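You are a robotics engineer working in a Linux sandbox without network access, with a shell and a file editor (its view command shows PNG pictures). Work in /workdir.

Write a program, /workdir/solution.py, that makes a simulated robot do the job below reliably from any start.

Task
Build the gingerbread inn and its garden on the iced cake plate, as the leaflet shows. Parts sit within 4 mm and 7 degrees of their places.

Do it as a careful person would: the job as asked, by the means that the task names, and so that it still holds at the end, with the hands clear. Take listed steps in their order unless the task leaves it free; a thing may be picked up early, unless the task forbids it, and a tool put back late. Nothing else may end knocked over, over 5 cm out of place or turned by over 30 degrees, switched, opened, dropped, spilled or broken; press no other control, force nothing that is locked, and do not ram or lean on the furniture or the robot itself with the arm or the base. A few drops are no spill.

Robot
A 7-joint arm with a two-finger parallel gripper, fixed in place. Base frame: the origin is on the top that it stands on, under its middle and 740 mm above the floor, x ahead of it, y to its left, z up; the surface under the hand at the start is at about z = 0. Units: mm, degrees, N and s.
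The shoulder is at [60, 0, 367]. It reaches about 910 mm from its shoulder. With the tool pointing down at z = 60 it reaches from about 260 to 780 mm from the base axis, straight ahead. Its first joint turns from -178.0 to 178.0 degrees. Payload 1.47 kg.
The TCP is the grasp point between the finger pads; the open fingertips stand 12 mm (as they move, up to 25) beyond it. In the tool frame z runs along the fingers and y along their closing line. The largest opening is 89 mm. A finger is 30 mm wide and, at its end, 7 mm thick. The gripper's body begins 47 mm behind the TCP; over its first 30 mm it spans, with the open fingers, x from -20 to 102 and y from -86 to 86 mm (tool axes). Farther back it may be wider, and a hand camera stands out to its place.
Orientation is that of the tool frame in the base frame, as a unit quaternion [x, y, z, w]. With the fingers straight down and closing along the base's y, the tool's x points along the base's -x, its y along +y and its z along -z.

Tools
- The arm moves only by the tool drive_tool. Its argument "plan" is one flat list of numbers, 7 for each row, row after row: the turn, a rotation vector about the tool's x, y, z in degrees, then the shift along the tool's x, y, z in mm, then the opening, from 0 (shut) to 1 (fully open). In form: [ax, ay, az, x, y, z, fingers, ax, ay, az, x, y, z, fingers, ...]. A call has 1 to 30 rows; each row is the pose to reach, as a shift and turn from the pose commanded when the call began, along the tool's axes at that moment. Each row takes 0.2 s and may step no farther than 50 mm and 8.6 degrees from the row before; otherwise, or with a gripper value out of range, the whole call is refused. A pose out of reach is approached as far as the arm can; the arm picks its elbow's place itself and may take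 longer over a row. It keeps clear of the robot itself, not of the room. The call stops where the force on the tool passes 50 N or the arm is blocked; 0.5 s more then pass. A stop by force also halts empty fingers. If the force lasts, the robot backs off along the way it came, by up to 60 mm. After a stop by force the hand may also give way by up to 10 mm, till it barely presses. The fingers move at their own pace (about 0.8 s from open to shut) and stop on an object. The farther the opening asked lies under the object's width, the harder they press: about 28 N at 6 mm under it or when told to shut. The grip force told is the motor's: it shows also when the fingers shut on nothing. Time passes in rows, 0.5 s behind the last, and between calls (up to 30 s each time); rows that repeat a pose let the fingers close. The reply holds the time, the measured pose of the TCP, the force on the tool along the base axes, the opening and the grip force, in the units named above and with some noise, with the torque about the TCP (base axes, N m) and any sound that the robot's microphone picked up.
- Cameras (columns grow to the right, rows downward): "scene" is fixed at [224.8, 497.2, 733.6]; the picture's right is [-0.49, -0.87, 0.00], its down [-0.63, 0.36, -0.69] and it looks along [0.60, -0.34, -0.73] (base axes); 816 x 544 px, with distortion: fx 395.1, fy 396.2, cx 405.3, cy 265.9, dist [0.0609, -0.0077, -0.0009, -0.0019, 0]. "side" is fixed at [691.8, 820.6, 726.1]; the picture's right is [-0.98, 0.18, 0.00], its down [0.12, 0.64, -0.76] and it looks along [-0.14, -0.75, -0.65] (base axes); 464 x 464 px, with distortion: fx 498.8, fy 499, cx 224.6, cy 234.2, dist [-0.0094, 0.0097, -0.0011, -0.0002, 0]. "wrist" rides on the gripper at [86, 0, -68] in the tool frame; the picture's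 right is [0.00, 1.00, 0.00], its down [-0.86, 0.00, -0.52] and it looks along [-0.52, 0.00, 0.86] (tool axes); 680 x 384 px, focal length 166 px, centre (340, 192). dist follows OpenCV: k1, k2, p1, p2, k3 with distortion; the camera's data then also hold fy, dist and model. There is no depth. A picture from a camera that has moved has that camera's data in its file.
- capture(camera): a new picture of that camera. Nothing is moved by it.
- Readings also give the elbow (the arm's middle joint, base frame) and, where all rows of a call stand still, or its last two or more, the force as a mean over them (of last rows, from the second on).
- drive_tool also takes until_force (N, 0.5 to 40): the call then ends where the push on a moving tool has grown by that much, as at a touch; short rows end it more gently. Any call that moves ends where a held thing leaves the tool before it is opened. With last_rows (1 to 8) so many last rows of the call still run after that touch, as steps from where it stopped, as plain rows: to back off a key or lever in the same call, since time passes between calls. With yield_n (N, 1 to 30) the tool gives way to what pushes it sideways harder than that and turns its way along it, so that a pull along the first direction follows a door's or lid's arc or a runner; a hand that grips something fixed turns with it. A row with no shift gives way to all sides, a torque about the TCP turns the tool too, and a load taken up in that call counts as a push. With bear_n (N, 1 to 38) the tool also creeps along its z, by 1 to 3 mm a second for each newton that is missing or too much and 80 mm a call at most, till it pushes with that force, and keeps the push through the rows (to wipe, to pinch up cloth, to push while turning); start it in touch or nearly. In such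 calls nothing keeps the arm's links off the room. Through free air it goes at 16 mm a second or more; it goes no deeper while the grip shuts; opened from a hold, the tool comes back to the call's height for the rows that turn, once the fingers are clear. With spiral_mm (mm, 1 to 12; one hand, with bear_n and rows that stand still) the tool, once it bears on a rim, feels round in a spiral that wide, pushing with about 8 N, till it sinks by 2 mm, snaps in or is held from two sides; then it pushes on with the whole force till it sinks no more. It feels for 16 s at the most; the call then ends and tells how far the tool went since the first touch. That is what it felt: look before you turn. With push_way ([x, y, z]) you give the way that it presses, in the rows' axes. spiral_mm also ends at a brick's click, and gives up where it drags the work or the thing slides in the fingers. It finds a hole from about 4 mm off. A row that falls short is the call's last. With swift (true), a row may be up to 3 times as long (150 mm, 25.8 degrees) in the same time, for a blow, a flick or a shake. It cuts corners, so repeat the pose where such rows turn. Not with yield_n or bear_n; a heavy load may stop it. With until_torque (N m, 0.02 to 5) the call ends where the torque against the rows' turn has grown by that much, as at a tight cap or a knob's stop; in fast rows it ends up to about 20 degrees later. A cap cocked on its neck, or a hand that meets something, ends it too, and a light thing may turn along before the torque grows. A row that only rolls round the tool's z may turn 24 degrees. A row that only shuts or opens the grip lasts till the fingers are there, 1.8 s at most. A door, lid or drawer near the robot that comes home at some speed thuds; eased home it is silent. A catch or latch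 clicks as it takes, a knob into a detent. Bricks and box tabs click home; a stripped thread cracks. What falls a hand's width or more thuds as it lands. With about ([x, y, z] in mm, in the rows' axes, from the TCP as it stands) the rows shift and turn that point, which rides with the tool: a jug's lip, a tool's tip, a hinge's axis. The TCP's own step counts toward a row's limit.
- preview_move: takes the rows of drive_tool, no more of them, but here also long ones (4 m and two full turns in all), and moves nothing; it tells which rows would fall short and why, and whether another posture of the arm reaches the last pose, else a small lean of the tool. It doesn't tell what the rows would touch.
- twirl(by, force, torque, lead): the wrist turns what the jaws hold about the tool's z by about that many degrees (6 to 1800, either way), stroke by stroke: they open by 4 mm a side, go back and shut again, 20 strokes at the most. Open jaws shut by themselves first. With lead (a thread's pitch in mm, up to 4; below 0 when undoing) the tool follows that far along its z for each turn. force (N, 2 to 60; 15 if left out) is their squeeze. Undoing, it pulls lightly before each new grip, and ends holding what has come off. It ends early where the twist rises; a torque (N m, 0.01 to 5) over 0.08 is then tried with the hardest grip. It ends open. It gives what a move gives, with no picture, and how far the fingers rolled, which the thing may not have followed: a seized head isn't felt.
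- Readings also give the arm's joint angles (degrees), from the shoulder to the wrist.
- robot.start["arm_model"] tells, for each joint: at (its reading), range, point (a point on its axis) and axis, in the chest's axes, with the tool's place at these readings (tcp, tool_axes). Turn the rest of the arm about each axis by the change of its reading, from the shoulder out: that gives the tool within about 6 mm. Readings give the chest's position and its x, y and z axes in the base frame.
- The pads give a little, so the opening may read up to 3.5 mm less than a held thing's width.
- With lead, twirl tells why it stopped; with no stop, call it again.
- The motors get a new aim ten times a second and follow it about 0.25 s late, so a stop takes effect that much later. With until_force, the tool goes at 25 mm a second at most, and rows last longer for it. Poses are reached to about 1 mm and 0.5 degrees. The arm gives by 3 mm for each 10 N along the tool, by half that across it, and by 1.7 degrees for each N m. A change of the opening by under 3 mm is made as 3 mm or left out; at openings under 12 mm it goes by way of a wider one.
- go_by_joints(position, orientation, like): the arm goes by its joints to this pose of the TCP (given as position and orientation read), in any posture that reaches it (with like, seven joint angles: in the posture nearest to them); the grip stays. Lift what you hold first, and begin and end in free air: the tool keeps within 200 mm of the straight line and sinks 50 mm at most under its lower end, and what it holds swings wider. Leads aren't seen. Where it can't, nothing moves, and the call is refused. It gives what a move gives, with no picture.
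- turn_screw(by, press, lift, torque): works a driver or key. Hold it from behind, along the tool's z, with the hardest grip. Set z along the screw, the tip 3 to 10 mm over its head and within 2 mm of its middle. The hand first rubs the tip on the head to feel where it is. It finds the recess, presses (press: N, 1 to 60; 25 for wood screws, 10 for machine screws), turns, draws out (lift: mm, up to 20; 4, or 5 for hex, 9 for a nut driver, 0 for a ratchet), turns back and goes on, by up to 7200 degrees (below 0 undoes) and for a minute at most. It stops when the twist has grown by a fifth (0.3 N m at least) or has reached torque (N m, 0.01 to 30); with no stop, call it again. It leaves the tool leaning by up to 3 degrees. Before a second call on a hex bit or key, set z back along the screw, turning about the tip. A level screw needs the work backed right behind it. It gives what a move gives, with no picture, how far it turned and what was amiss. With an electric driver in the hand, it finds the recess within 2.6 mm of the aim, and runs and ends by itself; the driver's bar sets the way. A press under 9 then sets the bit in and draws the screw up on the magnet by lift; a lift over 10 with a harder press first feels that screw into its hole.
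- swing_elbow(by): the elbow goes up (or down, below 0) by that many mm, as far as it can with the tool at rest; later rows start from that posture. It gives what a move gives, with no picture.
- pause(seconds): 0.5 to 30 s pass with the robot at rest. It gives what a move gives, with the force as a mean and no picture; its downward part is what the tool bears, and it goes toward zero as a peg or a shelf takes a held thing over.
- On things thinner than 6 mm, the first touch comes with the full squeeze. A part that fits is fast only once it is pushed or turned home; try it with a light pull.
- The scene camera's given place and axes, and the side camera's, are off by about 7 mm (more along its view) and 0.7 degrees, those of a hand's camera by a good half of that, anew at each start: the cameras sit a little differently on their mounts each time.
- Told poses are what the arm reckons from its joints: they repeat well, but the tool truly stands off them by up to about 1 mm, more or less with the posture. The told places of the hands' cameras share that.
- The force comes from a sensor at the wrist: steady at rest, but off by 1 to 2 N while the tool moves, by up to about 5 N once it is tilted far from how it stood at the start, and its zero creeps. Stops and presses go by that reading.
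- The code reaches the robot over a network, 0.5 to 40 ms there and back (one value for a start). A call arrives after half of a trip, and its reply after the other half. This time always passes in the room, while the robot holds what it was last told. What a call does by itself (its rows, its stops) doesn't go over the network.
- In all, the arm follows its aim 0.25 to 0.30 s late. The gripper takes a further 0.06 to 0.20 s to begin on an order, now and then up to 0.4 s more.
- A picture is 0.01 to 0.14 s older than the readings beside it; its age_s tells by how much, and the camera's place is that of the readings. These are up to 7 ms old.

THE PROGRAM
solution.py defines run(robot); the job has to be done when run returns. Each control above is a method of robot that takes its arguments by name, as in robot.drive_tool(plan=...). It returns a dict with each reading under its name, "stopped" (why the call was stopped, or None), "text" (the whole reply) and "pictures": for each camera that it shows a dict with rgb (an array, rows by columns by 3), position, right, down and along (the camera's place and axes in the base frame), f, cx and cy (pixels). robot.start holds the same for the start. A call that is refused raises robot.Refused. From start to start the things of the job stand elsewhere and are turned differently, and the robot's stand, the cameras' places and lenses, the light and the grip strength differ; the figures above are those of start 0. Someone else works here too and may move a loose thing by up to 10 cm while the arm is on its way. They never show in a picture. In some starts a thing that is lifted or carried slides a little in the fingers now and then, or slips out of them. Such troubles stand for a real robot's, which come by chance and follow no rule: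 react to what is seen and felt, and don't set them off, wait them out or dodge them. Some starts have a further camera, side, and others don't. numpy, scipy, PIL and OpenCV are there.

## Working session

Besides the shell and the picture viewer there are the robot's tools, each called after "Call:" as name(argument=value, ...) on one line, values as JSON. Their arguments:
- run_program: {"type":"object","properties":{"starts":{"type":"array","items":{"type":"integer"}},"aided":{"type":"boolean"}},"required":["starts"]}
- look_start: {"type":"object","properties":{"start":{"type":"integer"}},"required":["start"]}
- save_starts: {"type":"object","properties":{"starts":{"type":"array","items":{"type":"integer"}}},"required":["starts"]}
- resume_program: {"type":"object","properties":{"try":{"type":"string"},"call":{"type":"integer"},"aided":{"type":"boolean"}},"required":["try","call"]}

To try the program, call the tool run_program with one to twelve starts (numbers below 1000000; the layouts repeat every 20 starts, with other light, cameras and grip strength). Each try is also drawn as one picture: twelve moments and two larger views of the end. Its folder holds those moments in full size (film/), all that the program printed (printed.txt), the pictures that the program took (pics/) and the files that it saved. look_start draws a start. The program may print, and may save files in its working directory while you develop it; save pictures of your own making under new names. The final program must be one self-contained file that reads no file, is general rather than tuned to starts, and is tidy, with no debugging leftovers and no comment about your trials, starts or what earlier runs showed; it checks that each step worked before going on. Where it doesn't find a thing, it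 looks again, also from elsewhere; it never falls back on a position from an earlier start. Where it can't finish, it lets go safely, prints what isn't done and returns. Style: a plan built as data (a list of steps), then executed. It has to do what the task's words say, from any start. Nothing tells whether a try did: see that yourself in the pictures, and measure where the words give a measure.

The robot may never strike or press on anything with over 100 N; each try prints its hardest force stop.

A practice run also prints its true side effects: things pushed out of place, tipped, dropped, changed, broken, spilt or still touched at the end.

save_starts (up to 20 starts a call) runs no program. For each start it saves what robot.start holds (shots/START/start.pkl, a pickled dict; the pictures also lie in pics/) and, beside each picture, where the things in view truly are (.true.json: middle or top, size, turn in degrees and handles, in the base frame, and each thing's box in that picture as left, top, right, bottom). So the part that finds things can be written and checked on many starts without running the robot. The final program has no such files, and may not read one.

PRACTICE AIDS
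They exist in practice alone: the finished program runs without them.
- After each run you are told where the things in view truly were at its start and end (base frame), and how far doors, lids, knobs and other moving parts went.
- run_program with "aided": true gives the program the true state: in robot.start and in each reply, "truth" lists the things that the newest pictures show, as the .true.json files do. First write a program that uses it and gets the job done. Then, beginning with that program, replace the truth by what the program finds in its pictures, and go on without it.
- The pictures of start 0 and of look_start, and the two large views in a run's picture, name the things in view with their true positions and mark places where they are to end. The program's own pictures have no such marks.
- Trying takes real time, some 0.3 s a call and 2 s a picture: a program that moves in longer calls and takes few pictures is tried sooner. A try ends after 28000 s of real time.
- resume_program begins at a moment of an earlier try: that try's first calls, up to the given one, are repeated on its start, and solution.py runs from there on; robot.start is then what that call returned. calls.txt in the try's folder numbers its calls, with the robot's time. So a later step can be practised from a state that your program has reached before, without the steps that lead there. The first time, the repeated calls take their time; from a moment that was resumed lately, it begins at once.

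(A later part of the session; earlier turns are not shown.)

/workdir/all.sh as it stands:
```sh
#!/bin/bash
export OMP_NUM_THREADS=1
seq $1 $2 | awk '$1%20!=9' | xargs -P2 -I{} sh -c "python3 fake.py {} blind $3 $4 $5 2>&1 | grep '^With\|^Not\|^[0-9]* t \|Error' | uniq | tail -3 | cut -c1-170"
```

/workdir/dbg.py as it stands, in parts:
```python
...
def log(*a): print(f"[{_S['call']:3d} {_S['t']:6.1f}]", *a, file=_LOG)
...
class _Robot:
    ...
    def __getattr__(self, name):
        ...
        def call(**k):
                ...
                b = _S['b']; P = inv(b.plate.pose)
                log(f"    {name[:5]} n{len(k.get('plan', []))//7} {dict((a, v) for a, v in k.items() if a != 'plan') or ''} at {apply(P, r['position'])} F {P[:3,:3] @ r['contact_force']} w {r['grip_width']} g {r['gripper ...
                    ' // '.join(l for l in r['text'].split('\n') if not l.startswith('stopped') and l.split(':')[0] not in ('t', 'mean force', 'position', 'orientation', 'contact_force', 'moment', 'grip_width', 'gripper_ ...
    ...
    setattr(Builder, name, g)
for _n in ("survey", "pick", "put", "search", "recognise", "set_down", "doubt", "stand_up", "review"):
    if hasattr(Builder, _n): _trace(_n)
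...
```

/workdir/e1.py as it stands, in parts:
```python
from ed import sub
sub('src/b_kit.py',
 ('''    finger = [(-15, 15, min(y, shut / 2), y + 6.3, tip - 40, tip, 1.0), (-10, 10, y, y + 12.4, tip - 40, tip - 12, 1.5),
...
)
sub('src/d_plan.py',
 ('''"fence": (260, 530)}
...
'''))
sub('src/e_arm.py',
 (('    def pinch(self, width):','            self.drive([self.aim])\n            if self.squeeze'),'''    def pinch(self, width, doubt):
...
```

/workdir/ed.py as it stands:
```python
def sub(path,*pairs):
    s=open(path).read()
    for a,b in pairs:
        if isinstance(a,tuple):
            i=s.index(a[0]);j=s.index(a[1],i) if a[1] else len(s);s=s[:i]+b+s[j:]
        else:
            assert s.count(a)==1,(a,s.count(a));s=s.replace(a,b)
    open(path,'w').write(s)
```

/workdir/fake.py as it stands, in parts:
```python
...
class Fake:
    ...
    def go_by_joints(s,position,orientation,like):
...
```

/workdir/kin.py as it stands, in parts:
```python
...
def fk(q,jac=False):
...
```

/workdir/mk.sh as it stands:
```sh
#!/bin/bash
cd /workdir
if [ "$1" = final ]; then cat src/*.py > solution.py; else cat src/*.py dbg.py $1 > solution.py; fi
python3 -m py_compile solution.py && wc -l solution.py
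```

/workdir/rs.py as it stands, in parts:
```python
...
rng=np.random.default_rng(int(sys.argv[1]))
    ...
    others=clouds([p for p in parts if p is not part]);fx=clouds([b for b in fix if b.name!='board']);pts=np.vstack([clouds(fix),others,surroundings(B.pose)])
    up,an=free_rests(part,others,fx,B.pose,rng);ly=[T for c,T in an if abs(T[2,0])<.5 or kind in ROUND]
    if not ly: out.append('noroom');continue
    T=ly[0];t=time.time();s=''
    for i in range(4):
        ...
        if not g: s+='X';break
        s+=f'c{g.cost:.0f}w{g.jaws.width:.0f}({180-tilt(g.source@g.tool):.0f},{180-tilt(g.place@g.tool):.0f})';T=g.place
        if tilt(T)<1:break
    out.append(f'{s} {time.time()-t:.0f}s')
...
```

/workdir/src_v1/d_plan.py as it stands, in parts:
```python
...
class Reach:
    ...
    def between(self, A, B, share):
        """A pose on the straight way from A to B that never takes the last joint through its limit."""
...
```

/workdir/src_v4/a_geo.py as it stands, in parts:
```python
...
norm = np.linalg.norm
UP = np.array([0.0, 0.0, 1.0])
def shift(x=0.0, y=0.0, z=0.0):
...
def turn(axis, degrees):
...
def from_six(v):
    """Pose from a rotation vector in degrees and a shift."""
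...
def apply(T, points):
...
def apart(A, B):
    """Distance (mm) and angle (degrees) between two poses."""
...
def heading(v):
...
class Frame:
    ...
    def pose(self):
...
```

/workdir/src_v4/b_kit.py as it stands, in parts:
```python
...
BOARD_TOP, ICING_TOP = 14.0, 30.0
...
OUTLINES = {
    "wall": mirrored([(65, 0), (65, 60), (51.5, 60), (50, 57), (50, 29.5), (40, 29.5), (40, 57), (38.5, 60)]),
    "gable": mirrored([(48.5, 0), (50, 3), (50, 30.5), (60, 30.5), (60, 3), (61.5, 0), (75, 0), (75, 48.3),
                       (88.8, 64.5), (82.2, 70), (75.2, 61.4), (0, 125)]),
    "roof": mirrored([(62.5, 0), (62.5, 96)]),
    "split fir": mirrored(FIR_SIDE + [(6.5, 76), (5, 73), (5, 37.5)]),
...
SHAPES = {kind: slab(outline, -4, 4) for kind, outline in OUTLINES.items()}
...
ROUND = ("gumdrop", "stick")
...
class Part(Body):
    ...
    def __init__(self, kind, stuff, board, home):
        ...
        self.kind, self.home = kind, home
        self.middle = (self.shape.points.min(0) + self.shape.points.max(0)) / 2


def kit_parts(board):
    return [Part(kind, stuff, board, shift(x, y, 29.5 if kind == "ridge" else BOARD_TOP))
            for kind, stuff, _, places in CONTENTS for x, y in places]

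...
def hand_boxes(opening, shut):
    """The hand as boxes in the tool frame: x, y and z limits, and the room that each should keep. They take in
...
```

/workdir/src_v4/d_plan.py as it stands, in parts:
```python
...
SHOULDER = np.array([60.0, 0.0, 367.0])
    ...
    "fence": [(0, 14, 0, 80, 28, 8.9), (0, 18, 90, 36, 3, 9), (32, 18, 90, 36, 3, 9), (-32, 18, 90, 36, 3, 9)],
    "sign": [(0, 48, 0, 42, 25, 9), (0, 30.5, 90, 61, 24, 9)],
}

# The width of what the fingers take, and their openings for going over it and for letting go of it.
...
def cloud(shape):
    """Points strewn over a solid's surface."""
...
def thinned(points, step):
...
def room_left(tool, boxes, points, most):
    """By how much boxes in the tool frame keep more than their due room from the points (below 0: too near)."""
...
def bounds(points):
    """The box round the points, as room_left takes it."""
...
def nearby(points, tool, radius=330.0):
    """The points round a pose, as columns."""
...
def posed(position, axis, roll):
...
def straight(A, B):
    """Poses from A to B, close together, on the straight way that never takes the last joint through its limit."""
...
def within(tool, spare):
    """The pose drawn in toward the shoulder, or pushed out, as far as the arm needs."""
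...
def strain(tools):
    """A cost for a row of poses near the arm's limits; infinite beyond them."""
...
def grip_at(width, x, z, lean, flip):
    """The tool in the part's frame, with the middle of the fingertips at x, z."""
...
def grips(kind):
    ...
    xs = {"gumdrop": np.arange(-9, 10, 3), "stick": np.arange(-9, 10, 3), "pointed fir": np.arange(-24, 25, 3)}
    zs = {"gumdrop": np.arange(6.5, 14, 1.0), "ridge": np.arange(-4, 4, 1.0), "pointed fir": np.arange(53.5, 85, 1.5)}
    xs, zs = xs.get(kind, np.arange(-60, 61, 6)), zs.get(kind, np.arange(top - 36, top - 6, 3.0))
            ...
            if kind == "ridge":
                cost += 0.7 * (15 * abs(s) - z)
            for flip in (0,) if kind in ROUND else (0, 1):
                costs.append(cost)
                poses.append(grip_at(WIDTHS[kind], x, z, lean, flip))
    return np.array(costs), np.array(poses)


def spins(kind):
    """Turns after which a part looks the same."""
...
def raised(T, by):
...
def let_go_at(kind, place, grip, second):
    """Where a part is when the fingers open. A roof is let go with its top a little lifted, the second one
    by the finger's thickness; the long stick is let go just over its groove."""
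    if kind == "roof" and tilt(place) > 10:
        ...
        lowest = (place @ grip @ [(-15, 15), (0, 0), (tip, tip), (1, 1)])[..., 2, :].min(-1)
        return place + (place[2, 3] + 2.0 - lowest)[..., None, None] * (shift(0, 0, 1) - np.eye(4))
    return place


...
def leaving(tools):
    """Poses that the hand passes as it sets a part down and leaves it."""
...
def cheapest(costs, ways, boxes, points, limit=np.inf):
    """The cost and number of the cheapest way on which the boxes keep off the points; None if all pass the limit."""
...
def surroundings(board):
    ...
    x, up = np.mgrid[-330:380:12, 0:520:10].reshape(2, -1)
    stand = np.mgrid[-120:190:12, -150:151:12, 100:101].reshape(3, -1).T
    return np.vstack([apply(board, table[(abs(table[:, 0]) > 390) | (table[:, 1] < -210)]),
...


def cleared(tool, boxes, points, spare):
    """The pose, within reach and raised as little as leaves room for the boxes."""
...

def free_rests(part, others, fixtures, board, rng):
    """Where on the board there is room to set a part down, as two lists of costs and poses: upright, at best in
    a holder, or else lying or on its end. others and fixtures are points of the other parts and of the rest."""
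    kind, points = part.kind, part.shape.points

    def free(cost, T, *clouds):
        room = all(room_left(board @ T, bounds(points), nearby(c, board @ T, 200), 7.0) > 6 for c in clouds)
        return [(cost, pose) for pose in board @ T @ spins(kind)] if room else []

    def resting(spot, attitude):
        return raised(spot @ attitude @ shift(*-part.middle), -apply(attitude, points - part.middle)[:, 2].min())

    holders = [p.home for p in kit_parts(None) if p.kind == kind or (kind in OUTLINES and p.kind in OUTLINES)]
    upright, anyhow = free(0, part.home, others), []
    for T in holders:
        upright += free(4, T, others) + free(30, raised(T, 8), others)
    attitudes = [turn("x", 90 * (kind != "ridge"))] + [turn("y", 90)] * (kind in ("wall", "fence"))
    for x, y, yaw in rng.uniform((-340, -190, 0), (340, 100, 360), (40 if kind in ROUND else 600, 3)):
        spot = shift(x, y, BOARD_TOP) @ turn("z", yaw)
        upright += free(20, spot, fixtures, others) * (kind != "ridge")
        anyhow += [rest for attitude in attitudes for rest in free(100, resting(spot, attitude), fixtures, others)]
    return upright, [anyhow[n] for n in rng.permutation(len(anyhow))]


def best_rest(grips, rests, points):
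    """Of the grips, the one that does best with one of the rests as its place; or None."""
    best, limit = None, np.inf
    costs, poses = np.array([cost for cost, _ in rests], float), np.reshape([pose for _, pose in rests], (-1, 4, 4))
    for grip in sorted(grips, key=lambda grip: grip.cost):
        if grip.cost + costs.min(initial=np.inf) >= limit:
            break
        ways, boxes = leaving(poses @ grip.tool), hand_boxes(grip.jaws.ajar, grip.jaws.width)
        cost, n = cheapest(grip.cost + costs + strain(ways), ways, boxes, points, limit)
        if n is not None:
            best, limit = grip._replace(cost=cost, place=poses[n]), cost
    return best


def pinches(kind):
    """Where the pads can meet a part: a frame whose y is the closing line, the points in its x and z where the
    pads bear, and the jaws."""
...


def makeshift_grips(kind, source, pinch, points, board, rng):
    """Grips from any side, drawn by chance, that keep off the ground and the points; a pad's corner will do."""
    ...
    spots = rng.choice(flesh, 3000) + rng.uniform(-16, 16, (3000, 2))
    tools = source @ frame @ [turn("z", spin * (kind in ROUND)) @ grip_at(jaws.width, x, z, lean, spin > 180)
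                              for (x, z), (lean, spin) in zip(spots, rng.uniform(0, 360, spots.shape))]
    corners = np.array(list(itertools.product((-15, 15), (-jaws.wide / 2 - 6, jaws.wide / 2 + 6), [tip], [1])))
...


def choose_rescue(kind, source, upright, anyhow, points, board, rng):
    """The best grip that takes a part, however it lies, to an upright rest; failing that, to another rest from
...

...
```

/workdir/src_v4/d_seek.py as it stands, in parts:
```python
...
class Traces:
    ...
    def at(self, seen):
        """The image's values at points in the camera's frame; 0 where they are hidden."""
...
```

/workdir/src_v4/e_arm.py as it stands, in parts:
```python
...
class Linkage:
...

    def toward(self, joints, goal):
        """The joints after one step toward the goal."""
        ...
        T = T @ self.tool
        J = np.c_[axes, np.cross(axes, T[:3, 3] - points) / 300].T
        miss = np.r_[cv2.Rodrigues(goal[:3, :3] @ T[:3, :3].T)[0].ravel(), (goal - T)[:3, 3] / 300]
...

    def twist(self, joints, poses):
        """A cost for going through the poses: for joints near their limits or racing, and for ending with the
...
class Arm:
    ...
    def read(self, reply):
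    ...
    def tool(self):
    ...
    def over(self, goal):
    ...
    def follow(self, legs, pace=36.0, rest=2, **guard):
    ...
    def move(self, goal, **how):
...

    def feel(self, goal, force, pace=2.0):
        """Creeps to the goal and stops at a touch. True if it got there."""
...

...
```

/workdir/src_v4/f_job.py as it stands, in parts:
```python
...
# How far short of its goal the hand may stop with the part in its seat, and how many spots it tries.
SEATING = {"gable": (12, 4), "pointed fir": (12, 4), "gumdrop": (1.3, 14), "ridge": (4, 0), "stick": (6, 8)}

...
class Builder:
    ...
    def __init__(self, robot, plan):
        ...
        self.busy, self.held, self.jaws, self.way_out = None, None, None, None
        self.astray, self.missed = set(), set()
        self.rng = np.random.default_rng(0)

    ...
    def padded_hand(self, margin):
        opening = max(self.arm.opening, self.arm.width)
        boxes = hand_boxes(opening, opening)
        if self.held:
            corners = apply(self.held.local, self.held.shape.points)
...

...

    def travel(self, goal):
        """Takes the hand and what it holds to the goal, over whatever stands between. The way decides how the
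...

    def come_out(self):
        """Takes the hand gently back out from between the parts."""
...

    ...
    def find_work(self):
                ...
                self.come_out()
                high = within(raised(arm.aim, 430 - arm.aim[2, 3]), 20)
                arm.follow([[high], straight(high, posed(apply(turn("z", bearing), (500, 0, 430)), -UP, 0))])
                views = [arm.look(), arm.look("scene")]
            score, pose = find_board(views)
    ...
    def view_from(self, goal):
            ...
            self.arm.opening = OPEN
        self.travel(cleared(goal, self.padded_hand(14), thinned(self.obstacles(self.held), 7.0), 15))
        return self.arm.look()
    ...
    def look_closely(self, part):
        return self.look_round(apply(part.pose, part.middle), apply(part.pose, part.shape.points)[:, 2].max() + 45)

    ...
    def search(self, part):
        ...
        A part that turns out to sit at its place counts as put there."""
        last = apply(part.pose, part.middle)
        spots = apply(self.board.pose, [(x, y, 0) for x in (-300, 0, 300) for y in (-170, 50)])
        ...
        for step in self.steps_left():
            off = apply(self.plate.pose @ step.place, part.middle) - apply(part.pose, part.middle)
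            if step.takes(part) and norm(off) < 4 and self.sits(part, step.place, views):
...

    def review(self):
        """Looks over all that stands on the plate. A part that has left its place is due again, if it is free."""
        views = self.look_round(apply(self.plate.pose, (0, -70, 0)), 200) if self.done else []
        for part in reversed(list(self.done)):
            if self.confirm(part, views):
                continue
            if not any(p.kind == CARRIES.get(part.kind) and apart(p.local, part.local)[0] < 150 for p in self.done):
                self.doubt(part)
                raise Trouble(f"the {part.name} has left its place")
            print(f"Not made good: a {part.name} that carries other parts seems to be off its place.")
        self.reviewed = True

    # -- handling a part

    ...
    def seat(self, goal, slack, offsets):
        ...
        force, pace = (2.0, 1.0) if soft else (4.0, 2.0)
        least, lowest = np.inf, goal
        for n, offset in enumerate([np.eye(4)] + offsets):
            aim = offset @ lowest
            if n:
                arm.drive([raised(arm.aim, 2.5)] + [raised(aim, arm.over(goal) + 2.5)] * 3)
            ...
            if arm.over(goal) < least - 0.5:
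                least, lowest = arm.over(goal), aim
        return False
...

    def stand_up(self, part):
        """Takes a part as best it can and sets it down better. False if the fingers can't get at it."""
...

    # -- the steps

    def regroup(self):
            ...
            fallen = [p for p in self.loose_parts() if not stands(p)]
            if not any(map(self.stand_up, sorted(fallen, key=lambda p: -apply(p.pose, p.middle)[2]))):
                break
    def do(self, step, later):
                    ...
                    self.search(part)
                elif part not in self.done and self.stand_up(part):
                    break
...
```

```bash
cd /workdir && python3 - <<'E'
import re,glob,collections
for d in sorted(glob.glob('runs/019*')+glob.glob('runs/02*')+glob.glob('runs/018*')):
    s=[]
    for l in open(d+'/log.txt'):
        t=l.split('] ',1)[-1].strip()
        if t.startswith(('put','set_down')): mode=t[:3]
        m=re.match(r'SEAT (\w+) gumdrop (\d+) (\S+)',t)
        if m and mode=='put': s.append(('| '+m[1][0]+' ' if m[2]=='0' else '')+m[3])
    print(d[5:],' '.join(s)[:200])
E
```

```text
018_start22 | o 0.5 | p 0.9 | y 3.7 3.5 1.7 2.8 2.4 1.6 2.5 3.0 2.5 3.2 2.8 3.3 3.6 3.6 2.1 | y 1.1 | y 1.1 | r 0.1
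018_start23 | o 0.3 | p 0.6 | y 2.7 3.8 3.0 2.5 2.9 2.9 3.5 2.5 4.3 1.7 2.5 3.0 4.9 3.9 4.5 | y 0.7 | y 2.1 2.7 2.9 3.7 1.7 3.3 3.0 2.6 4.2 2.8 3.3 1.8 3.7 3.4 1.3 | y 0.2 | y 2.0 0.9 | r -0.6
018_start25 
018_start26 | o -0.1 | p 0.5 | y 2.3 3.0 3.4 2.7 2.3 3.0 3.1 2.6 2.9 2.2 2.8 2.5 2.9 2.7 2.4 | y 0.1 | y 2.3 1.4 1.3 2.4 1.4 2.2 2.1 1.1 | r 0.0
018_start27 | o -0.1 | p 1.4 0.9 | y 1.8 1.8 1.5 2.3 2.2 2.9 2.0 0.1 | r -0.4
018_start28 | o 0.2 | p 2.4 2.2 3.3 2.0 3.0 1.6 1.8 3.6 3.8 1.3 3.7 1.4 2.4 2.9 0.8 | y 1.8 1.2 | r 1.6 1.6 1.4 1.6 1.4 1.2
018_start31 | o 0.2 | p 1.8 1.1 | y 2.1 2.6 1.6 2.8 2.0 1.2 | r 0.3
018_start32 | o 0.2 | p 2.4 1.4 1.8 1.3 | y 1.6 2.9 1.9 3.7 2.7 1.0 | r 2.2 -0.3
018_start35 | o -0.3 | p 2.7 2.4 2.1 1.0 | y 1.3 1.9 1.8 3.5 1.0 | r -0.1
018_start36 | o 2.6 2.4 3.0 3.1 2.2 3.8 2.3 2.6 2.6 2.6 4.5 2.7 1.7 2.7 2.2 | o 0.5 | o 2.8 2.7 3.4 3.3 1.5 2.9 2.5 2.5 1.7 2.6 2.2 1.8 1.7 3.0 1.8 | o 0.6 | o 1.8 1.5 2.6 2.9 1.5 2.4 2.0 2.6 1.8 1.3 1.6 2.9 2.2 
019_start23 
020_start0 Traceback (most recent call last):
  File "<stdin>", line 4, in <module>
FileNotFoundError: [Errno 2] No such file or directory: 'runs/021_start25/log.txt'
```

```bash
cd /workdir && cat > gum.py <<'E'
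import re,glob,sys
for d in sorted(glob.glob(f'runs/{sys.argv[1]}*')):
    s=[]
    for l in open(d+'/log.txt'):
        t=l.split('] ',1)[-1].strip()
        if t.startswith(('put','set_down')): mode=t[:3]
        m=re.match(r'SEAT (\w+) gumdrop (\d+) (\S+)',t)
        if m and mode=='put': s.append(('| '+m[1][0]+' ' if m[2]=='0' else '')+m[3])
    print(d[5:],' '.join(s)[:200])
E
python3 gum.py 022
```

```text
022_start0 | o 0.5 | p 1.0 | y 0.1 | r 0.3
022_start1 | o 0.4 | y 0.3 | r -0.6
022_start2 | o -0.3 | p 0.4 | y 0.2 | r -0.0
022_start3 | o 0.0 | p 0.6 | y 0.3 | r 0.4
022_start4 | p -0.1 | y 0.1 | r 1.3 1.5 1.4 1.3 1.0
022_start5 | o 0.2 | p 0.2 | y 0.5
022_start6 | o -0.3 | r 0.3
022_start7 | o -0.1 | p -0.2 | y 2.3 2.8 2.2 3.1 1.4 0.5 | r 0.3
```

```bash
cd /workdir && grep -h DETOUR runs/01[78]*/log.txt | sed 's/.*best //' | awk '{print $1}' | sort -n | uniq -c | awk '{printf "%s:%s ",$2,$1}'; echo; grep -h DETOUR runs/022_start[0-35-7]/log.txt | sed 's/.*best //' | awk '{print $1}' | sort -n | uniq -c | awk '{printf "%s:%s ",$2,$1}'; echo; grep -h "go_by" runs/*/log.txt | head -5 | cut -c1-330; grep -h -i "refus" runs/*/log.txt runs/*/printed.txt | head -3 | cut -c1-300; python3 - <<'E'
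import kin,numpy as np
np.set_printoptions(precision=2,suppress=True)
print(kin.fk([0,0,0,90,0,90,0]));print(kin.fk([30,0,0,90,0,90,0],True)[2])
E
```

```text
0:8 1:20 2:15 3:18 4:15 5:2 6:2 7:1 8:2 10:1 11:2 12:1 13:1 14:1 17:1 19:1 
0:12 1:45 2:80 3:67 4:27 5:15 6:6 7:5 8:6 9:23 10:6 11:1 14:1 16:1 30:1 37:1 
[  1    0.9]     go_by n0 {'position': [154.2, -353.2, 313.0], 'like': [-75.06656351617805, -0.0, 0.0, 138.7, 0.0, 60.5, 103.5], 'orientation': [0.00199999500001875, 0.9999975000093749, 0.0, 0.000999997500009375]} at [ 154.1 -353.2  312.9] F [0.  0.1 0.1] w 88.8 g 0.0 J [-76 -19   1 139   0  60 105]  
[  1    1.9]     go_by n0 {'position': [454.6, 88.6, 312.6], 'like': [12.654813350562241, -0.0, -0.0, 129.5, -0.0, 70.1, -138.5], 'orientation': [0.0, 0.9999990000015, 0.0009999990000015002, 0.0009999990000015002]} at [454.6  88.9 312.1] F [ 0.1  0.1 -0.3] w 88.8 g 0.1 J [  35  -12  -21  132   -5   60 -163]  
[  1    1.9]     go_by n0 {'position': [454.9, 84.3, 299.4], 'like': [12.050161218542423, -0.0, -0.0, 131.0, -0.0, 67.3, -140.0], 'orientation': [0.0, 0.999999500000375, 0.000999999500000375, 0.0]} at [454.9  84.4 299.5] F [0.  0.1 0.1] w 88.8 g 0.0 J [  33  -12  -20  133   -4   58 -164]  
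[  1    1.1]     go_by n0 {'position': [437.3, -151.3, 358.8], 'like': [-21.851138577640068, -0.0, 0.0, 125.5, 0.0, 68.1, 151.7], 'orientation': [-0.000999999500000375, 0.999999500000375, 0.0, 0.0]} at [ 437.2 -151.4  358.8] F [-0.3  0.1 -0.1] w 88.7 g 0.1 J [-39 -14  15 126   4  68 155]  
[ 96  187.2]     go_by n0 {'position': [232.34248673066193, 442.73803638247773, 430.0], 'like': [68.73077089732813, 0.0, 0.0, 100.7, 0.0, 80.1, 3.4275899709444154e-15], 'orientation': [0.8254546656548258, 0.5644684180259156, 0.0, 0.0]} at [  7.4  16.8 430.2] F [-0.2 -0.1 -0.1] w 50.0 g 0.1 J [ 94  -1 -25 101   0  80   0]  
[[  1.    -0.    -0.   531.  ]
 [ -0.    -1.    -0.    -0.03]
 [ -0.     0.    -1.   490.89]
 [  0.     0.     0.     1.  ]]
[[ 60.     0.   367.2 ]
 [ 60.     0.   367.2 ]
 [ 60.01  -0.02 660.23]
 [105.48  26.24 660.23]
 [402.11 197.47 737.69]
 [402.11 197.47 737.69]
 [467.92 235.48 640.69]]
```

```bash
cd /workdir && export OMP_NUM_THREADS=1 && python3 - <<'E'
from ed import sub
sub('src/b_kit.py',
('''        self.middle = (self.shape.points.min(0) + self.shape.points.max(0)) / 2
''','''        self.middle = (self.shape.points.min(0) + self.shape.points.max(0)) / 2

    @property
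    def centre(self):
        return apply(self.pose, self.middle)
'''))
sub('src/d_plan.py',
('''    "sign": [(0, 48, 0, 42, 25, 9), (0, 30.5, 90, 61, 24, 9)],
''','''    "sign": [(0, 48, 0, 42, 25, 9), (0, 30.5, 90, 61, 24, 9)],
    "gumdrop": [(0, 10.5, 90, 21, 5, 6)],
'''),
('np.arange(6.5, 14, 1.0)','np.arange(6, 10, 0.5)'),
('''                cost += 0.7 * (15 * abs(s) - z)
''','''                cost += 0.7 * (15 * abs(s) - z)
            if kind == "gumdrop":
                cost += 4 * (z - 6)
'''),
('''    by the finger's thickness; the long stick is let go just over its groove."""''',
 '''    by the finger's thickness; the long stick is let go just over its groove, a gumdrop just over its ring's floor."""'''),
('''(shift(0, 0, 1) - np.eye(4))
    return place
''','''(shift(0, 0, 1) - np.eye(4))
    return raised(place, 1.0) if kind == "gumdrop" else place
'''),
('np.mgrid[-120:190:12, -150:151:12, 100:101]','np.mgrid[2:160:6, -146:227:6, 80:111:30]'),
(('def free_rests','def pinches'),'''def free_rests(part, others, fixtures, board, rng):
    """Where on the board there is room to set a part down, as two lists of costs and poses. In the first it ends
    upright: at best in a holder, or so little tipped that it rights itself. In the second it lies flat, on its
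    end or as it lies now. others and fixtures are points of the other parts and of the rest."""
    kind, points = part.kind, part.shape.points

    def free(cost, T, *clouds):
        room = all(room_left(board @ T, bounds(points), nearby(c, board @ T, 200), 7.0) > 6 for c in clouds)
        return [(cost, pose) for pose in board @ T @ spins(kind)] if room else []

    def resting(spot, attitudes):
        for cost, attitude in attitudes:
            T = spot @ attitude @ shift(*-part.middle)
            yield from free(cost, raised(T, BOARD_TOP - apply(T, points)[:, 2].min()), fixtures, others)

    holders = [p.home for p in kit_parts(None) if p.kind == kind or (kind in OUTLINES and p.kind in OUTLINES)]
    upright, anyhow = free(0, part.home, others), []
    for T in holders:
        upright += free(4, T, others) + free(30, raised(T, 8), others)
    standing = [(20, np.eye(4))] * (kind != "ridge") + [(50, turn("y", 28))] * (kind == "gumdrop" or part.stuff == "fir")
    lying = [(100, turn("x", 90 * (kind != "ridge"))), (130, shift(*-part.pose[:3, 3]) @ part.pose)] * (kind != "roof")
    lying += [(100, turn("y", 90))] * (kind in ("wall", "fence"))
    for x, y, yaw in rng.uniform((-340, -190, 0), (340, 100, 360), (100 if kind in ROUND else 600, 3)):
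        spot = shift(x, y) @ turn("z", yaw)
        upright += resting(spot, standing)
        anyhow += resting(spot, lying)
    return upright, [anyhow[n] for n in rng.permutation(len(anyhow))]


def lowest(tools, boxes):
    """For a stack of poses, how low the boxes come with their due room."""
    sides = (tools[:, None, 2, :3, None] * boxes[:, :6].reshape(-1, 3, 2)).min(-1).sum(-1)
    return tools[:, 2, 3] + (sides - boxes[:, 6]).min(-1)


def best_rest(grips, rests, points):
    """Of the grips, the one that does best with one of the rests as its place; or None."""
    best, limit = None, np.inf
    costs, poses = np.array([cost for cost, _ in rests], float), np.reshape([pose for _, pose in rests], (-1, 4, 4))
    for grip in sorted(grips, key=lambda grip: grip.cost):
        if grip.cost + costs.min(initial=np.inf) >= limit:
            break
        ways, boxes = leaving(poses @ grip.tool), hand_boxes(grip.jaws.ajar, grip.jaws.width)
        totals = np.where(lowest(ways[0], boxes) < BOARD_TOP - 0.5, np.inf, grip.cost + costs + strain(ways))
        cost, n = cheapest(totals, ways, boxes, points, limit)
        if n is not None:
            best, limit = grip._replace(cost=cost, place=poses[n]), cost
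    return best


'''),
('''    tools = source @ frame @ [turn("z", spin * (kind in ROUND)) @ grip_at(jaws.width, x, z, lean, spin > 180)
                              for (x, z), (lean, spin) in zip(spots, rng.uniform(0, 360, spots.shape))]''',
'''    tools = source @ [turn("z", spin * (kind in ROUND)) @ frame @ grip_at(jaws.width, x, z, lean, spin > 180)
                      for (x, z), (lean, spin) in zip(spots, rng.uniform(0, 360, spots.shape))]'''),
(('def choose_rescue',None),'''def choose_rescue(kind, source, upright, anyhow, points, board, rng, tried=()):
    """The best grip that takes a part, however it lies, to an upright rest; failing that, to another rest from
    which it can then be stood up; or None. It shuns poses of the tool that have been tried before."""
    def with_sequel(grip):
        sequel = choose_rescue(kind, grip.place, upright, [], points, board, rng)
        return grip.cost + (sequel.cost if sequel else 500)

    def repeats(grip):
        return sum(max(apart(source @ grip.tool, T)) < 20 for T in tried)

    before = nearby(np.vstack([points, apply(source, cloud(SHAPES[kind]))]), source, 400)
    after = nearby(points, board, 700)
    grips = [grip._replace(cost=grip.cost + 30 * repeats(grip)) for pinch in pinches(kind)
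             for grip in itertools.islice(makeshift_grips(kind, source, pinch, before, board, rng), 150)]
    stages = filter(None, (best_rest(grips, [rest], after) for rest in anyhow[:200]))
    return best_rest(grips, upright, after) or min(itertools.islice(stages, 12), key=with_sequel, default=None)
'''))
sub('src/e_arm.py',
(('    def toward','        J = np.c_'),'''    def chain(self, joints):
        """The tool's pose at these angles, the joints' axes and a point on each."""
        T, axes, points = np.eye(4), [], []
        for axis, point, angle in zip(self.axes, self.points, joints - self.at):
            axes.append(T[:3, :3] @ axis)
            points.append(apply(T, point))
            T = T @ from_six(np.r_[axis * angle, point]) @ shift(*-point)
        return T @ self.tool, axes, points

    def toward(self, joints, goal):
        """The joints after one step toward the goal."""
        T, axes, points = self.chain(joints)
'''),
('''    def feel(self, goal''','''    def take_posture(self, joints):
        T = self.linkage.chain(joints)[0]
        self.read(self.robot.go_by_joints(position=T[:3, 3].tolist(), like=joints.tolist(),
                                          orientation=Rotation.from_matrix(T[:3, :3]).as_quat().tolist()))
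        self.aim = self.tool
        return not self.stopped

    def feel(self, goal'''))
sub('src/f_job.py',
('''        self.astray, self.missed = set(), set()
''','''        self.astray, self.missed, self.tried = set(), set(), []
'''),
('''        opening = max(self.arm.opening, self.arm.width)
        boxes = hand_boxes(opening, opening)
''','''        """Boxes round the hand, all that its fingers sweep as they open or close, and what it holds."""
        boxes = hand_boxes(max(self.arm.opening, self.arm.width), 0)
        boxes[:, 2], boxes[:, 3] = np.minimum(boxes[:, 2], 0), np.maximum(boxes[:, 3], 0)
'''),
(('    def travel','    def come_out'),'''    def route(self, goal, boxes, points):
        """The cost and the legs of a way to the goal. The way decides how the joints end up, so it makes a detour
        where the direct one would twist the arm."""
        arm, routes, halfway = self.arm, [], (self.arm.tool + goal)[:3, 3] / 2
        for count in [0] + [1] * 12 + [2] * 30:
            stops = [arm.tool] + [cleared(self.waypoint(halfway), boxes, points, 30) for _ in range(count)] + [goal]
            legs = [leg for A, B in zip(stops, stops[1:]) for leg in self.hop(A, B, boxes, points)]
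            routes.append((arm.linkage.twist(arm.joints, sum(legs, [])) + 1.5 * count, legs))
            if min(cost for cost, _ in routes) < 3 + len(routes) ** 2 / 12:
                break
        return min(routes, key=lambda route: route[0])

    def untwist(self, boxes, points):
        """Goes by the joints to the arm's usual posture high over the table, on the way that leaves most room."""
        arm = self.arm
        usual = np.array([heading(arm.tool[:3, 3] - SHOULDER), 0, 0, 90, 0, 90, 0])
        paths = [np.vstack([np.linspace(arm.joints, via, 13)[1:], np.linspace(via, usual, 13)[1:]])
                 for via in arm.joints + (usual - arm.joints) * self.rng.random((100, 7))]
        tools = [[arm.linkage.chain(joints)[0] for joints in path] for path in paths]
        rooms = np.array([[room_left(T, boxes, nearby(points, T, 450), 120.0) for T in way] for way in tools])
        best = (rooms / np.minimum(np.arange(1, 25), 8)).min(1).argmax()
        expect(rooms[best].min() >= 0 and all(map(arm.take_posture, paths[best][3::4])), "the arm stays twisted")

    def travel(self, goal):
        """Takes the hand and what it holds to the goal, over whatever stands between."""
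        self.come_out()
        boxes, points = self.padded_hand(15), thinned(self.obstacles(self.held), 7.0)
        cost, legs = self.route(goal, boxes, points)
        if cost > (60 if self.held else 25):
            self.arm.rise(330)
            self.untwist(boxes, points)
            cost, legs = self.route(goal, boxes, points)
        self.check(self.arm.follow(legs), "a move was cut short")

'''),
('''                high = within(raised(arm.aim, 430 - arm.aim[2, 3]), 20)
                arm.follow([[high], straight(high, posed(apply(turn("z", bearing), (500, 0, 430)), -UP, 0))])
''','''                arm.rise(430)
                arm.follow([straight(arm.aim, posed(apply(turn("z", bearing), (500, 0, 430)), -UP, 0))])
'''),
('self.padded_hand(14)','self.padded_hand(17)'),
('self.look_round(apply(part.pose, part.middle), apply','self.look_round(part.centre, apply'),
('last = apply(part.pose, part.middle)','last = part.centre'),
('part.middle) - apply(part.pose, part.middle)','part.middle) - part.centre'),
('-apply(p.pose, p.middle)[2]','-p.centre[2]'),
(('    def review','    # -- handling a part'),'''    def review(self):
        """Looks over the parts on the plate that carry no others. One that has left its place is due again."""
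        views = self.look_round(apply(self.plate.pose, (0, -70, 0)), 200) if self.done else []
        for part in reversed(list(self.done)):
            carries = any(p.kind == CARRIES.get(part.kind) and norm(p.centre - part.centre) < 150 for p in self.done)
            if not carries and not self.confirm(part, views):
                self.doubt(part)
                raise Trouble(f"the {part.name} has left its place")
        self.reviewed = True

'''),
('''        least, lowest = np.inf, goal
        for n, offset in enumerate([np.eye(4)] + offsets):
            aim = offset @ lowest
''','''        least, deepest = np.inf, goal
        for n, offset in enumerate([np.eye(4)] + offsets):
            aim = offset @ deepest
'''),
('least, lowest = arm.over(goal), aim','least, deepest = arm.over(goal), aim'),
('"gumdrop": (1.3, 14)','"gumdrop": (1.0, 14)'),
(('    def stand_up','    # -- the steps'),'''    def stand_up(self, part, away_from=None):
        """Takes a part as best it can and sets it down better, or away from another part. False if it can't."""
        upright, anyhow = self.rests(part)
        if away_from:
            upright, anyhow = [(cost, T) for cost, T in upright if norm(T[:3, 3] - away_from.centre) > 150], []
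        grip = choose_rescue(part.kind, part.pose, upright, anyhow, self.obstacles(part), self.board.pose, self.rng, self.tried)
        if grip:
            self.tried.append(grip.source @ grip.tool)
            self.pick(part, grip)
            self.set_down(grip)
        return bool(grip)

    def make_room(self, part):
        """Takes the nearest loose neighbour away from a part that the fingers can't get at."""
        gaps = {p: norm(p.centre - part.centre) for p in self.loose_parts() if p is not part}
        return any(self.stand_up(p, part) for p in sorted(gaps, key=gaps.get) if gaps[p] < 130)

'''),
('elif part not in self.done and self.stand_up(part):','elif part not in self.done and (self.stand_up(part) or self.make_room(part)):'),
)
sub('src/e_arm.py',
('''    def take_posture''','''    def rise(self, height):
        return self.move(within(raised(self.aim, max(0, height - self.aim[2, 3])), 20))

    def take_posture'''))
E
sed -i 's/T=g.place$/T=g.place;part.put(T,B)/; s/if tilt(T)<1:break/if tilt(T)<30:break/; s/T=ly\[0\];/T=ly[0];part.put(T,B);/; s/if abs(T\[2,0\])<.5 or kind in ROUND\]/if abs(T[2,2])<.3 and (abs(T[2,0])<.5 or kind in ROUND) or kind=="ridge"]/' rs.py
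./mk.sh && (timeout 500 python3 rs.py 1 gumdrop "split fir" stick > /tmp/rs1 2>&1 & timeout 500 python3 rs.py 2 wall fence sign gable > /tmp/rs2 2>&1; wait; cat /tmp/rs1 /tmp/rs2)
```

```text
1931 solution.py
gumdrop 720 672 c138w21(8,7)c124w18(9,65) 13s | c103w18(43,20) 1s | c137w21(16,1)c96w18(14,48) 16s | c137w21(0,0)c138w21(14,16)c97w18(54,8) 25s | c119w18(14,55) 2s | c138w21(37,8)c99w18(45,17) 14s
split fir 434 206 c55w49(48,42) 2s | c95w49(29,61) 2s | c141w60(3,3)c175w49(0,0)c62w49(53,37) 19s | c191w60(9,9)c84w49(48,42) 6s | c76w49(35,55) 2s | c141w60(7,7)c56w49(49,41) 11s
stick 1008 1416 c86w9(25,65) 0s | c152w9(7,7)c63w9(55,35) 2s | c84w9(23,67) 0s | X 0s | c138w9(7,7)c80w9(32,58) 2s | X 0s
wall 30 138 noroom | noroom | c82w80(48,42) 3s | noroom | noroom | noroom
fence 254 644 c149w36(45,45)c22w8(40,50) 22s | c147w36(47,43)c40w8(49,41) 23s | c151w36(47,43)c26w8(44,46) 21s | c134w80(11,11)c53w80(59,31) 22s | c44w80(56,34) 2s | c146w36(45,45)c24w8(44,46) 23s
sign 332 398 c71w42(26,64) 2s | c44w42(42,48) 2s | c134w61(6,6)c41w42(49,41) 14s | c64w42(35,55) 2s | c136w42(0,0)c44w42(48,42) 14s | c43w42(43,47) 2s
gable 70 56 noroom | noroom | noroom | noroom | noroom | noroom
```

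```bash
cd /workdir && export OMP_NUM_THREADS=1 && python3 - <<'E'
from ed import sub
sub('src/d_plan.py',('''    "gumdrop": [(0, 10.5, 90, 21, 5, 6)],
''','''    "gumdrop": [(0, 10.5, 90, 21, 5, 6)],
    "stick": [(0, 30, 90, 60, 7, 9)],
'''))
E
./mk.sh && time ./all.sh 0 19
```

```text
1932 solution.py
1 t 563 left 0 margin [ 81  40 120   4  46  75  17] J6 7 elbow 383 step 16 {} [2, 17, 2]
0 t 588 left 0 margin [115  36 125  15  61  80  17] J6 12 elbow 359 step 14 {} [6, 6, 10]
2 t 571 left 0 margin [ 93  40 136   2  65  75  57] J6 16 elbow 386 step 15 {} [4, 11, 2, 3, 2]
3 t 574 left 0 margin [ 69  43 116   8  81  94  16] J6 17 elbow 401 step 13 {} [2]
4 t 573 left 0 margin [ 18  41  82   2 126  68  63] J6 -26 elbow 384 step 17 {} [5, 14, 13, 5, 2, 2, 2]
5 t 598 left 0 margin [65 35 80 18 95 53 16] J6 -41 elbow 354 step 16 {} [2, 13, 8, 5, 2]
6 t 577 left 0 margin [112  41 134   1  58  80  18] J6 14 elbow 388 step 17 {} [2, 6, 13, 2, 4]
7 t 561 left 0 margin [140  42 137   2  69  84  57] J6 0 elbow 391 step 13 {} [4, 8, 5, 6]
8 t 567 left 0 margin [ 76  44 140  23  97  94  17] J6 14 elbow 397 step 13 {} [2, 3]
10 t 603 left 0 margin [64 41 75  5 98 58 17] J6 -36 elbow 384 step 14 {} [2, 11, 5, 8, 3, 2, 2]
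11 t 579 left 0 margin [104  38 130   7  73  82  18] J6 19 elbow 375 step 15 {} [2, 7, 5, 2, 3, 4, 4, 4, 3, 3]
12 t 579 left 0 margin [ 31  38  50   4 125  58  52] J6 -36 elbow 369 step 18 {} [11, 4, 7, 4, 4, 3]
13 t 566 left 0 margin [ 79  42 137  18  91  88  17] J6 19 elbow 392 step 16 {} [2, 4]
14 t 594 left 0 margin [ 58  41 120  12  84  84  56] J6 19 elbow 389 step 13 {} [3, 2, 4]
15 t 579 left 0 margin [ 53  42 108  19  94  85  16] J6 18 elbow 390 step 14 {} [2]
17 t 593 left 0 margin [ 80  41 132   4  65  81  53] J6 11 elbow 384 step 16 {} [6, 5, 11, 4, 4]
16 t 609 left 0 margin [ 62  33  83  19 129  58  50] J6 -36 elbow 348 step 14 {} [6, 6, 8, 3, 4, 10, 9, 7, 3, 4]
18 t 566 left 0 margin [ 71  35 113  13  80  76  47] J6 6 elbow 353 step 18 {} [2, 7, 2, 7, 6]
19 t 599 left 0 margin [79 35 80 19 98 62 17] J6 -32 elbow 356 step 14 {} [2, 14, 11]
real	4m19.453s
user	8m19.234s
sys	0m4.100s
```

```bash
cd /workdir && export OMP_NUM_THREADS=1 && cat > tw.py <<'E'

# ==== practice only: twist the arm on purpose after the survey
_sv = Builder.survey
def _svi(self, pose):
    ok = _sv(self, pose); arm = self.arm; L = arm.linkage
    rng = np.random.default_rng(int(abs(pose[0, 3]) * 100))
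    self.travel(within(posed(apply(self.plate.pose, (0, -120, 400)), -UP, 0), 30))
    goal, boxes, points = raised(arm.tool, -60), self.padded_hand(30), thinned(self.obstacles(), 7.0)
    for _ in range(300):
        s = rng.choice([-1, 1]); q = np.array([heading(goal[:3, 3] - SHOULDER) + s * 80, -50, -s * 95, 130, s * 125, -60, 0]) + rng.normal(size=7) * 12
        G = goal @ turn("z", rng.uniform(-100, 100))
        for _ in range(25): q = L.toward(q, G)
        path = np.linspace(arm.joints, q, 25)[1:]
        if q[5] < -30 and np.minimum(q - L.limits[0], L.limits[1] - q).min() > 6 and all(room_left(T, boxes, nearby(points, T, 450), 1.0) >= 0 for T in (L.chain(j)[0] for j in path)):
            log("TWIST", q)
            try: all(map(arm.take_posture, path[3::4]))
            except arm.robot.Refused as e: log("refused", e)
            break
    return ok
Builder.survey = _svi
E
python3 - <<'E'
from ed import sub
sub('dbg.py',('"stand_up", "review")','"stand_up", "review", "untwist", "make_room")'),("dict((a, v) for a, v in k.items() if a != 'plan')","dict((a, np.rint(v) if a == 'like' else v) for a, v in k.items() if a not in ('plan', 'position', 'orientation', 'push_way'))"))
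E
./mk.sh tw.py && (python3 fake.py 4 blind & python3 fake.py 7 blind; wait) 2>&1 | tail; grep -A22 TWIST /tmp/fk4/log.txt | cut -c1-190
```

```text
1952 solution.py
4 t 562 left 0 margin [ 60  35 115   2  54  75  58] J6 7 elbow 364 step 17 {} [14, 6, 2]
7 t 557 left 0 margin [129  39 134   3  69  88  57] J6 17 elbow 383 step 13 {} [2, 9, 2, 2]
```

```bash
cd /workdir && export OMP_NUM_THREADS=1 && python3 - <<'E'
from ed import sub
sub('tw.py',(('        s = rng.choice','        path ='),'''        s = rng.choice([-1, 1]); q = np.array([heading(goal[:3, 3] - SHOULDER) + s * 80, -40, -s * 90, 110, s * 125, -70, 0]) + rng.normal(size=7) * 12
        G = L.chain(q)[0]
        if G[2, 3] < 280 or G[2, 2] > -0.8: continue
'''),('range(300)','range(3000)'))
E
./mk.sh tw.py && (python3 fake.py 4 blind & python3 fake.py 7 blind; wait) 2>&1 | tail; grep -A18 TWIST /tmp/fk4/log.txt | cut -c1-190;  grep -A18 TWIST /tmp/fk7/log.txt | cut -c1-190 | tail -12
```

```text
1952 solution.py
4 t 587 left 0 margin [76 38 89  2 30  9 60] J6 -85 elbow 376 step 17 {'joints': 12} [34, 2, 6, 14, 2]
7 t 587 left 0 margin [109  40 109   2  44  10  57] J6 -84 elbow 384 step 13 {'joints': 12} [44, 2, 5, 8, 4, 2]
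[ 13   31.9] TWIST [ 39.3 -38.3 -85.4  94.1 144.2 -85.6  -0.8]
[ 14   33.4]     go_by n0 {'like': array([-27.,   6., -25.,  88.,  27.,  51.,  -2.])} at [ 104.6 -128.3  565.7] F [0. 0. 0.] w 88.9 g 0.0 J [-27   6 -25  88  27  51  -2]  
[ 15   34.8]     go_by n0 {'like': array([-14.,  -3., -37.,  89.,  50.,  24.,  -2.])} at [  71.4 -166.6  753. ] F [0. 0. 0.] w 88.9 g 0.0 J [-14  -3 -37  89  50  24  -2]  
[ 16   36.3]     go_by n0 {'like': array([ -0., -12., -49.,  90.,  74.,  -3.,  -2.])} at [ -72.6 -242.   822.6] F [0. 0. 0.] w 88.9 g 0.0 J [  0 -12 -49  90  74  -3  -2]  
[ 17   37.7]     go_by n0 {'like': array([ 13., -21., -61.,  92.,  97., -31.,  -1.])} at [-212.4 -298.4  715.8] F [0. 0. 0.] w 88.9 g 0.0 J [ 13 -21 -61  92  97 -31  -1]  
[ 18   39.2]     go_by n0 {'like': array([ 26., -29., -73.,  93., 121., -58.,  -1.])} at [-271.2 -251.6  524.4] F [0. 0. 0.] w 88.9 g 0.0 J [ 26 -29 -73  93 121 -58  -1]  
[ 19   40.6]     go_by n0 {'like': array([ 39., -38., -85.,  94., 144., -86.,  -1.])} at [-280.8 -105.8  406.7] F [0. 0. 0.] w 88.9 g 0.0 J [ 39 -38 -85  94 144 -86  -1]  
[ 19   40.6] pick wall#0 c0 w8.0 tool[  0.   -0.  180.    0.   -0.   50.6] lean 0->0 to [ -0.   -0.  -90.   55.   35.5  30. ]
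[ 20   41.9]     drive n4  at [-280.8 -105.8  406.7] F [0. 0. 0.] w 50.00000000000001 g 0.0 J [ 39 -38 -85  94 144 -86  -1]  
[ 20   41.9] untwist  
[ 21   43.5]     go_by n0 {'like': array([  9., -33., -69.,  94., 109., -69.,  -1.])} at [-461.8 -247.3  544.4] F [0. 0. 0.] w 50.00000000000001 g 0.0 J [  9 -33 -69  94 109 -69  -1]  
[ 22   45.1]     go_by n0 {'like': array([-20., -27., -52.,  94.,  74., -53.,  -1.])} at [-596.9 -236.8  783.8] F [0. 0. 0.] w 50.00000000000001 g 0.0 J [-20 -27 -52  94  74 -53  -1]  
[ 23   46.7]     go_by n0 {'like': array([-50., -21., -35.,  94.,  40., -36.,  -1.])} at [-565.5 -172.3  972. ] F [0. 0. 0.] w 50.00000000000001 g 0.0 J [-50 -22 -35  94  39 -36  -1]  
[ 24   48.4]     go_by n0 {'like': array([-60., -14., -23.,  92.,  26.,   6.,  -0.])} at [-334.5 -285.4  891.8] F [0. 0. 0.] w 50.00000000000001 g 0.0 J [-60 -14 -23  92  26   6   0]  
[ 25   50.1]     go_by n0 {'like': array([-70.,  -7., -12.,  91.,  13.,  48.,  -0.])} at [-217.9 -292.5  671.2] F [0. 0. 0.] w 50.00000000000001 g 0.0 J [-70  -7 -12  91  13  48   0]  
[ 26   51.8]     go_by n0 {'like': array([-79.,   0.,   0.,  90.,   0.,  90.,   0.])} at [-255.2 -186.4  490.7] F [0. 0. 0.] w 50.00000000000001 g 0.0 J [-79   0   0  90   0  90   0]  
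[ 27   55.9]     drive n18  at [-280.  -166.   123.7] F [0. 0. 0.] w 50.00000000000001 g 0.0 J [-82  17   0 134   0  29 -74]  
[ 27   55.9] DETOUR 34 direct 131 best 0 3.7s
[ 29   57.2]     drive n4  at [-280.  -166.   104.7] F [0. 0. 0.] w 22.0 g 0.0 J [-82  20   0 134   0  26 -74]  
[ 20   42.5] pick wall#0 c0 w8.0 tool[  0.   -0.  180.    0.   -0.   50.6] lean 0->0 to [ -0.   -0.  -90.   55.   35.5  30. ]
[ 21   43.8]     drive n4  at [-340.9  -65.4  413. ] F [0. 0. 0.] w 50.00000000000001 g 0.0 J [ 65 -48 -66 107 131 -85 -18]  
[ 21   43.8] untwist  
[ 22   45.2]     go_by n0 {'like': array([ 40., -39., -50., 104., 111., -68., -16.])} at [-450.5 -139.   564.2] F [0. 0. 0.] w 50.00000000000001 g 0.0 J [ 40 -39 -50 104 111 -68 -16]  
[ 23   46.7]     go_by n0 {'like': array([ 15., -30., -34., 101.,  90., -51., -15.])} at [-499.7 -143.8  750.8] F [0. 0. 0.] w 50.00000000000001 g 0.0 J [ 15 -30 -34 101  90 -51 -15]  
[ 24   48.1]     go_by n0 {'like': array([-10., -20., -18.,  98.,  70., -35., -14.])} at [-456.7 -156.8  877.4] F [0. 0. 0.] w 50.00000000000001 g 0.0 J [-10 -20 -18  98  70 -35 -14]  
[ 25   49.8]     go_by n0 {'like': array([-22., -13., -12.,  95.,  47.,   7.,  -9.])} at [-295.9 -252.9  849.5] F [0. 0. 0.] w 50.00000000000001 g 0.0 J [-22 -13 -12  96  47   7  -9]  
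[ 26   51.5]     go_by n0 {'like': array([-33.,  -7.,  -6.,  93.,  23.,  48.,  -5.])} at [-243.7 -268.7  657.7] F [0. 0. 0.] w 50.00000000000001 g 0.0 J [-33  -7  -6  93  23  48  -5]  
[ 27   53.2]     go_by n0 {'like': array([-44.,   0.,   0.,  90.,   0.,  90.,   0.])} at [-344.3 -160.2  490.7] F [0. 0. 0.] w 50.00000000000001 g 0.0 J [-44   0   0  90   0  90   0]  
[ 28   57.9]     drive n21  at [-280.  -166.   123.7] F [0. 0. 0.] w 50.00000000000001 g 0.0 J [-43  22   6 127  -4  32 -81]  
[ 28   57.9] DETOUR 44 direct 256 best 0 4.3s
[ 30   59.2]     drive n4  at [-280.  -166.   104.7] F [0. 0. 0.] w 22.0 g 0.0 J [-42  24   6 127  -5  29 -81]  
```

```bash
cd /workdir && export OMP_NUM_THREADS=1 && python3 - <<'E'
from ed import sub
sub('src/f_job.py',(('    def untwist','    def travel'),'''    def untwist(self, boxes, points):
        """Goes up, and then by the joints to the arm's usual posture, on a short way that leaves ample room."""
        arm, ways = self.arm, []
        arm.rise(330)
        usual = np.array([heading(arm.tool[:3, 3] - SHOULDER), 0, 0, 90, 0, 90, 0])
        for via in arm.joints + (usual - arm.joints) * self.rng.random((100, 7)):
            path = np.vstack([np.linspace(arm.joints, via, 13)[1:], np.linspace(via, usual, 13)[1:]])
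            tools = np.array([arm.linkage.chain(joints)[0] for joints in path])
            if all(room_left(T, boxes, nearby(points, T, 400), 51.0) >= min(10 * n, 50) for n, T in enumerate(tools)):
                ways.append((norm(np.diff(tools[:, :3, 3], axis=0), axis=1).sum(), path[3::4]))
        expect(ways and all(map(arm.take_posture, min(ways, key=lambda way: way[0])[1])), "the arm stays twisted")

'''),('''            self.arm.rise(330)
            self.untwist''','''            self.untwist'''))
E
./mk.sh tw.py && (python3 fake.py 4 blind & python3 fake.py 7 blind topple:12 topple:9; wait) 2>&1 | tail; grep -A7 untwist /tmp/fk4/log.txt | cut -c1-190
```

```text
1952 solution.py
4 t 587 left 0 margin [76 38 89  2 30  9 60] J6 -85 elbow 376 step 17 {'joints': 12} [34, 2, 6, 14, 2]
EVENT topple split fir
With 8 of 20 parts in place: the split fir has left the fingers.
EVENT topple split fir
With 8 of 20 parts in place: the split fir has left the fingers.
7 t 1065 left 0 margin [105  40 109   2  44  10   9] J6 -84 elbow 384 step 14 {'joints': 12} [44, 2, 5, 8, 4, 5, 4, 2, 2, 4, 2, 3, 6, 2]
[ 19   40.6] untwist  
[ 20   41.9]     drive n4  at [-280.8 -105.8  406.7] F [0. 0. 0.] w 50.00000000000001 g 0.0 J [ 39 -38 -85  94 144 -86  -1]  
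[ 21   43.2]     go_by n0 {'like': array([ 23., -26., -72.,  93., 143., -82.,  -1.])} at [-300.9 -118.8  485.9] F [0. 0. 0.] w 50.00000000000001 g 0.0 J [ 23 -26 -72  93 143 -82  -1]  
[ 22   44.5]     go_by n0 {'like': array([  6., -14., -59.,  92., 141., -78.,  -1.])} at [-297.5 -124.7  535.6] F [0. 0. 0.] w 50.00000000000001 g 0.0 J [  6 -14 -59  92 141 -78  -1]  
[ 23   45.8]     go_by n0 {'like': array([-11.,  -1., -46.,  90., 140., -74.,  -1.])} at [-277.9 -142.5  542.7] F [0. 0. 0.] w 50.00000000000001 g 0.0 J [-11  -1 -46  90 140 -74  -1]  
[ 24   47.7]     go_by n0 {'like': array([-33.,  -1., -31.,  90.,  93., -19.,  -1.])} at [-206.6 -325.   735. ] F [0. 0. 0.] w 50.00000000000001 g 0.0 J [-33  -1 -31  90  93 -19   0]  
[ 25   49.6]     go_by n0 {'like': array([-56.,  -0., -15.,  90.,  47.,  35.,  -0.])} at [ -74.2 -290.1  686.6] F [0. 0. 0.] w 50.00000000000001 g 0.0 J [-56   0 -15  90  47  35   0]  
[ 26   51.5]     go_by n0 {'like': array([-79.,   0.,   0.,  90.,   0.,  90.,   0.])} at [-255.2 -186.4  490.7] F [0. 0. 0.] w 50.00000000000001 g 0.0 J [-79   0   0  90   0  90   0]  
```

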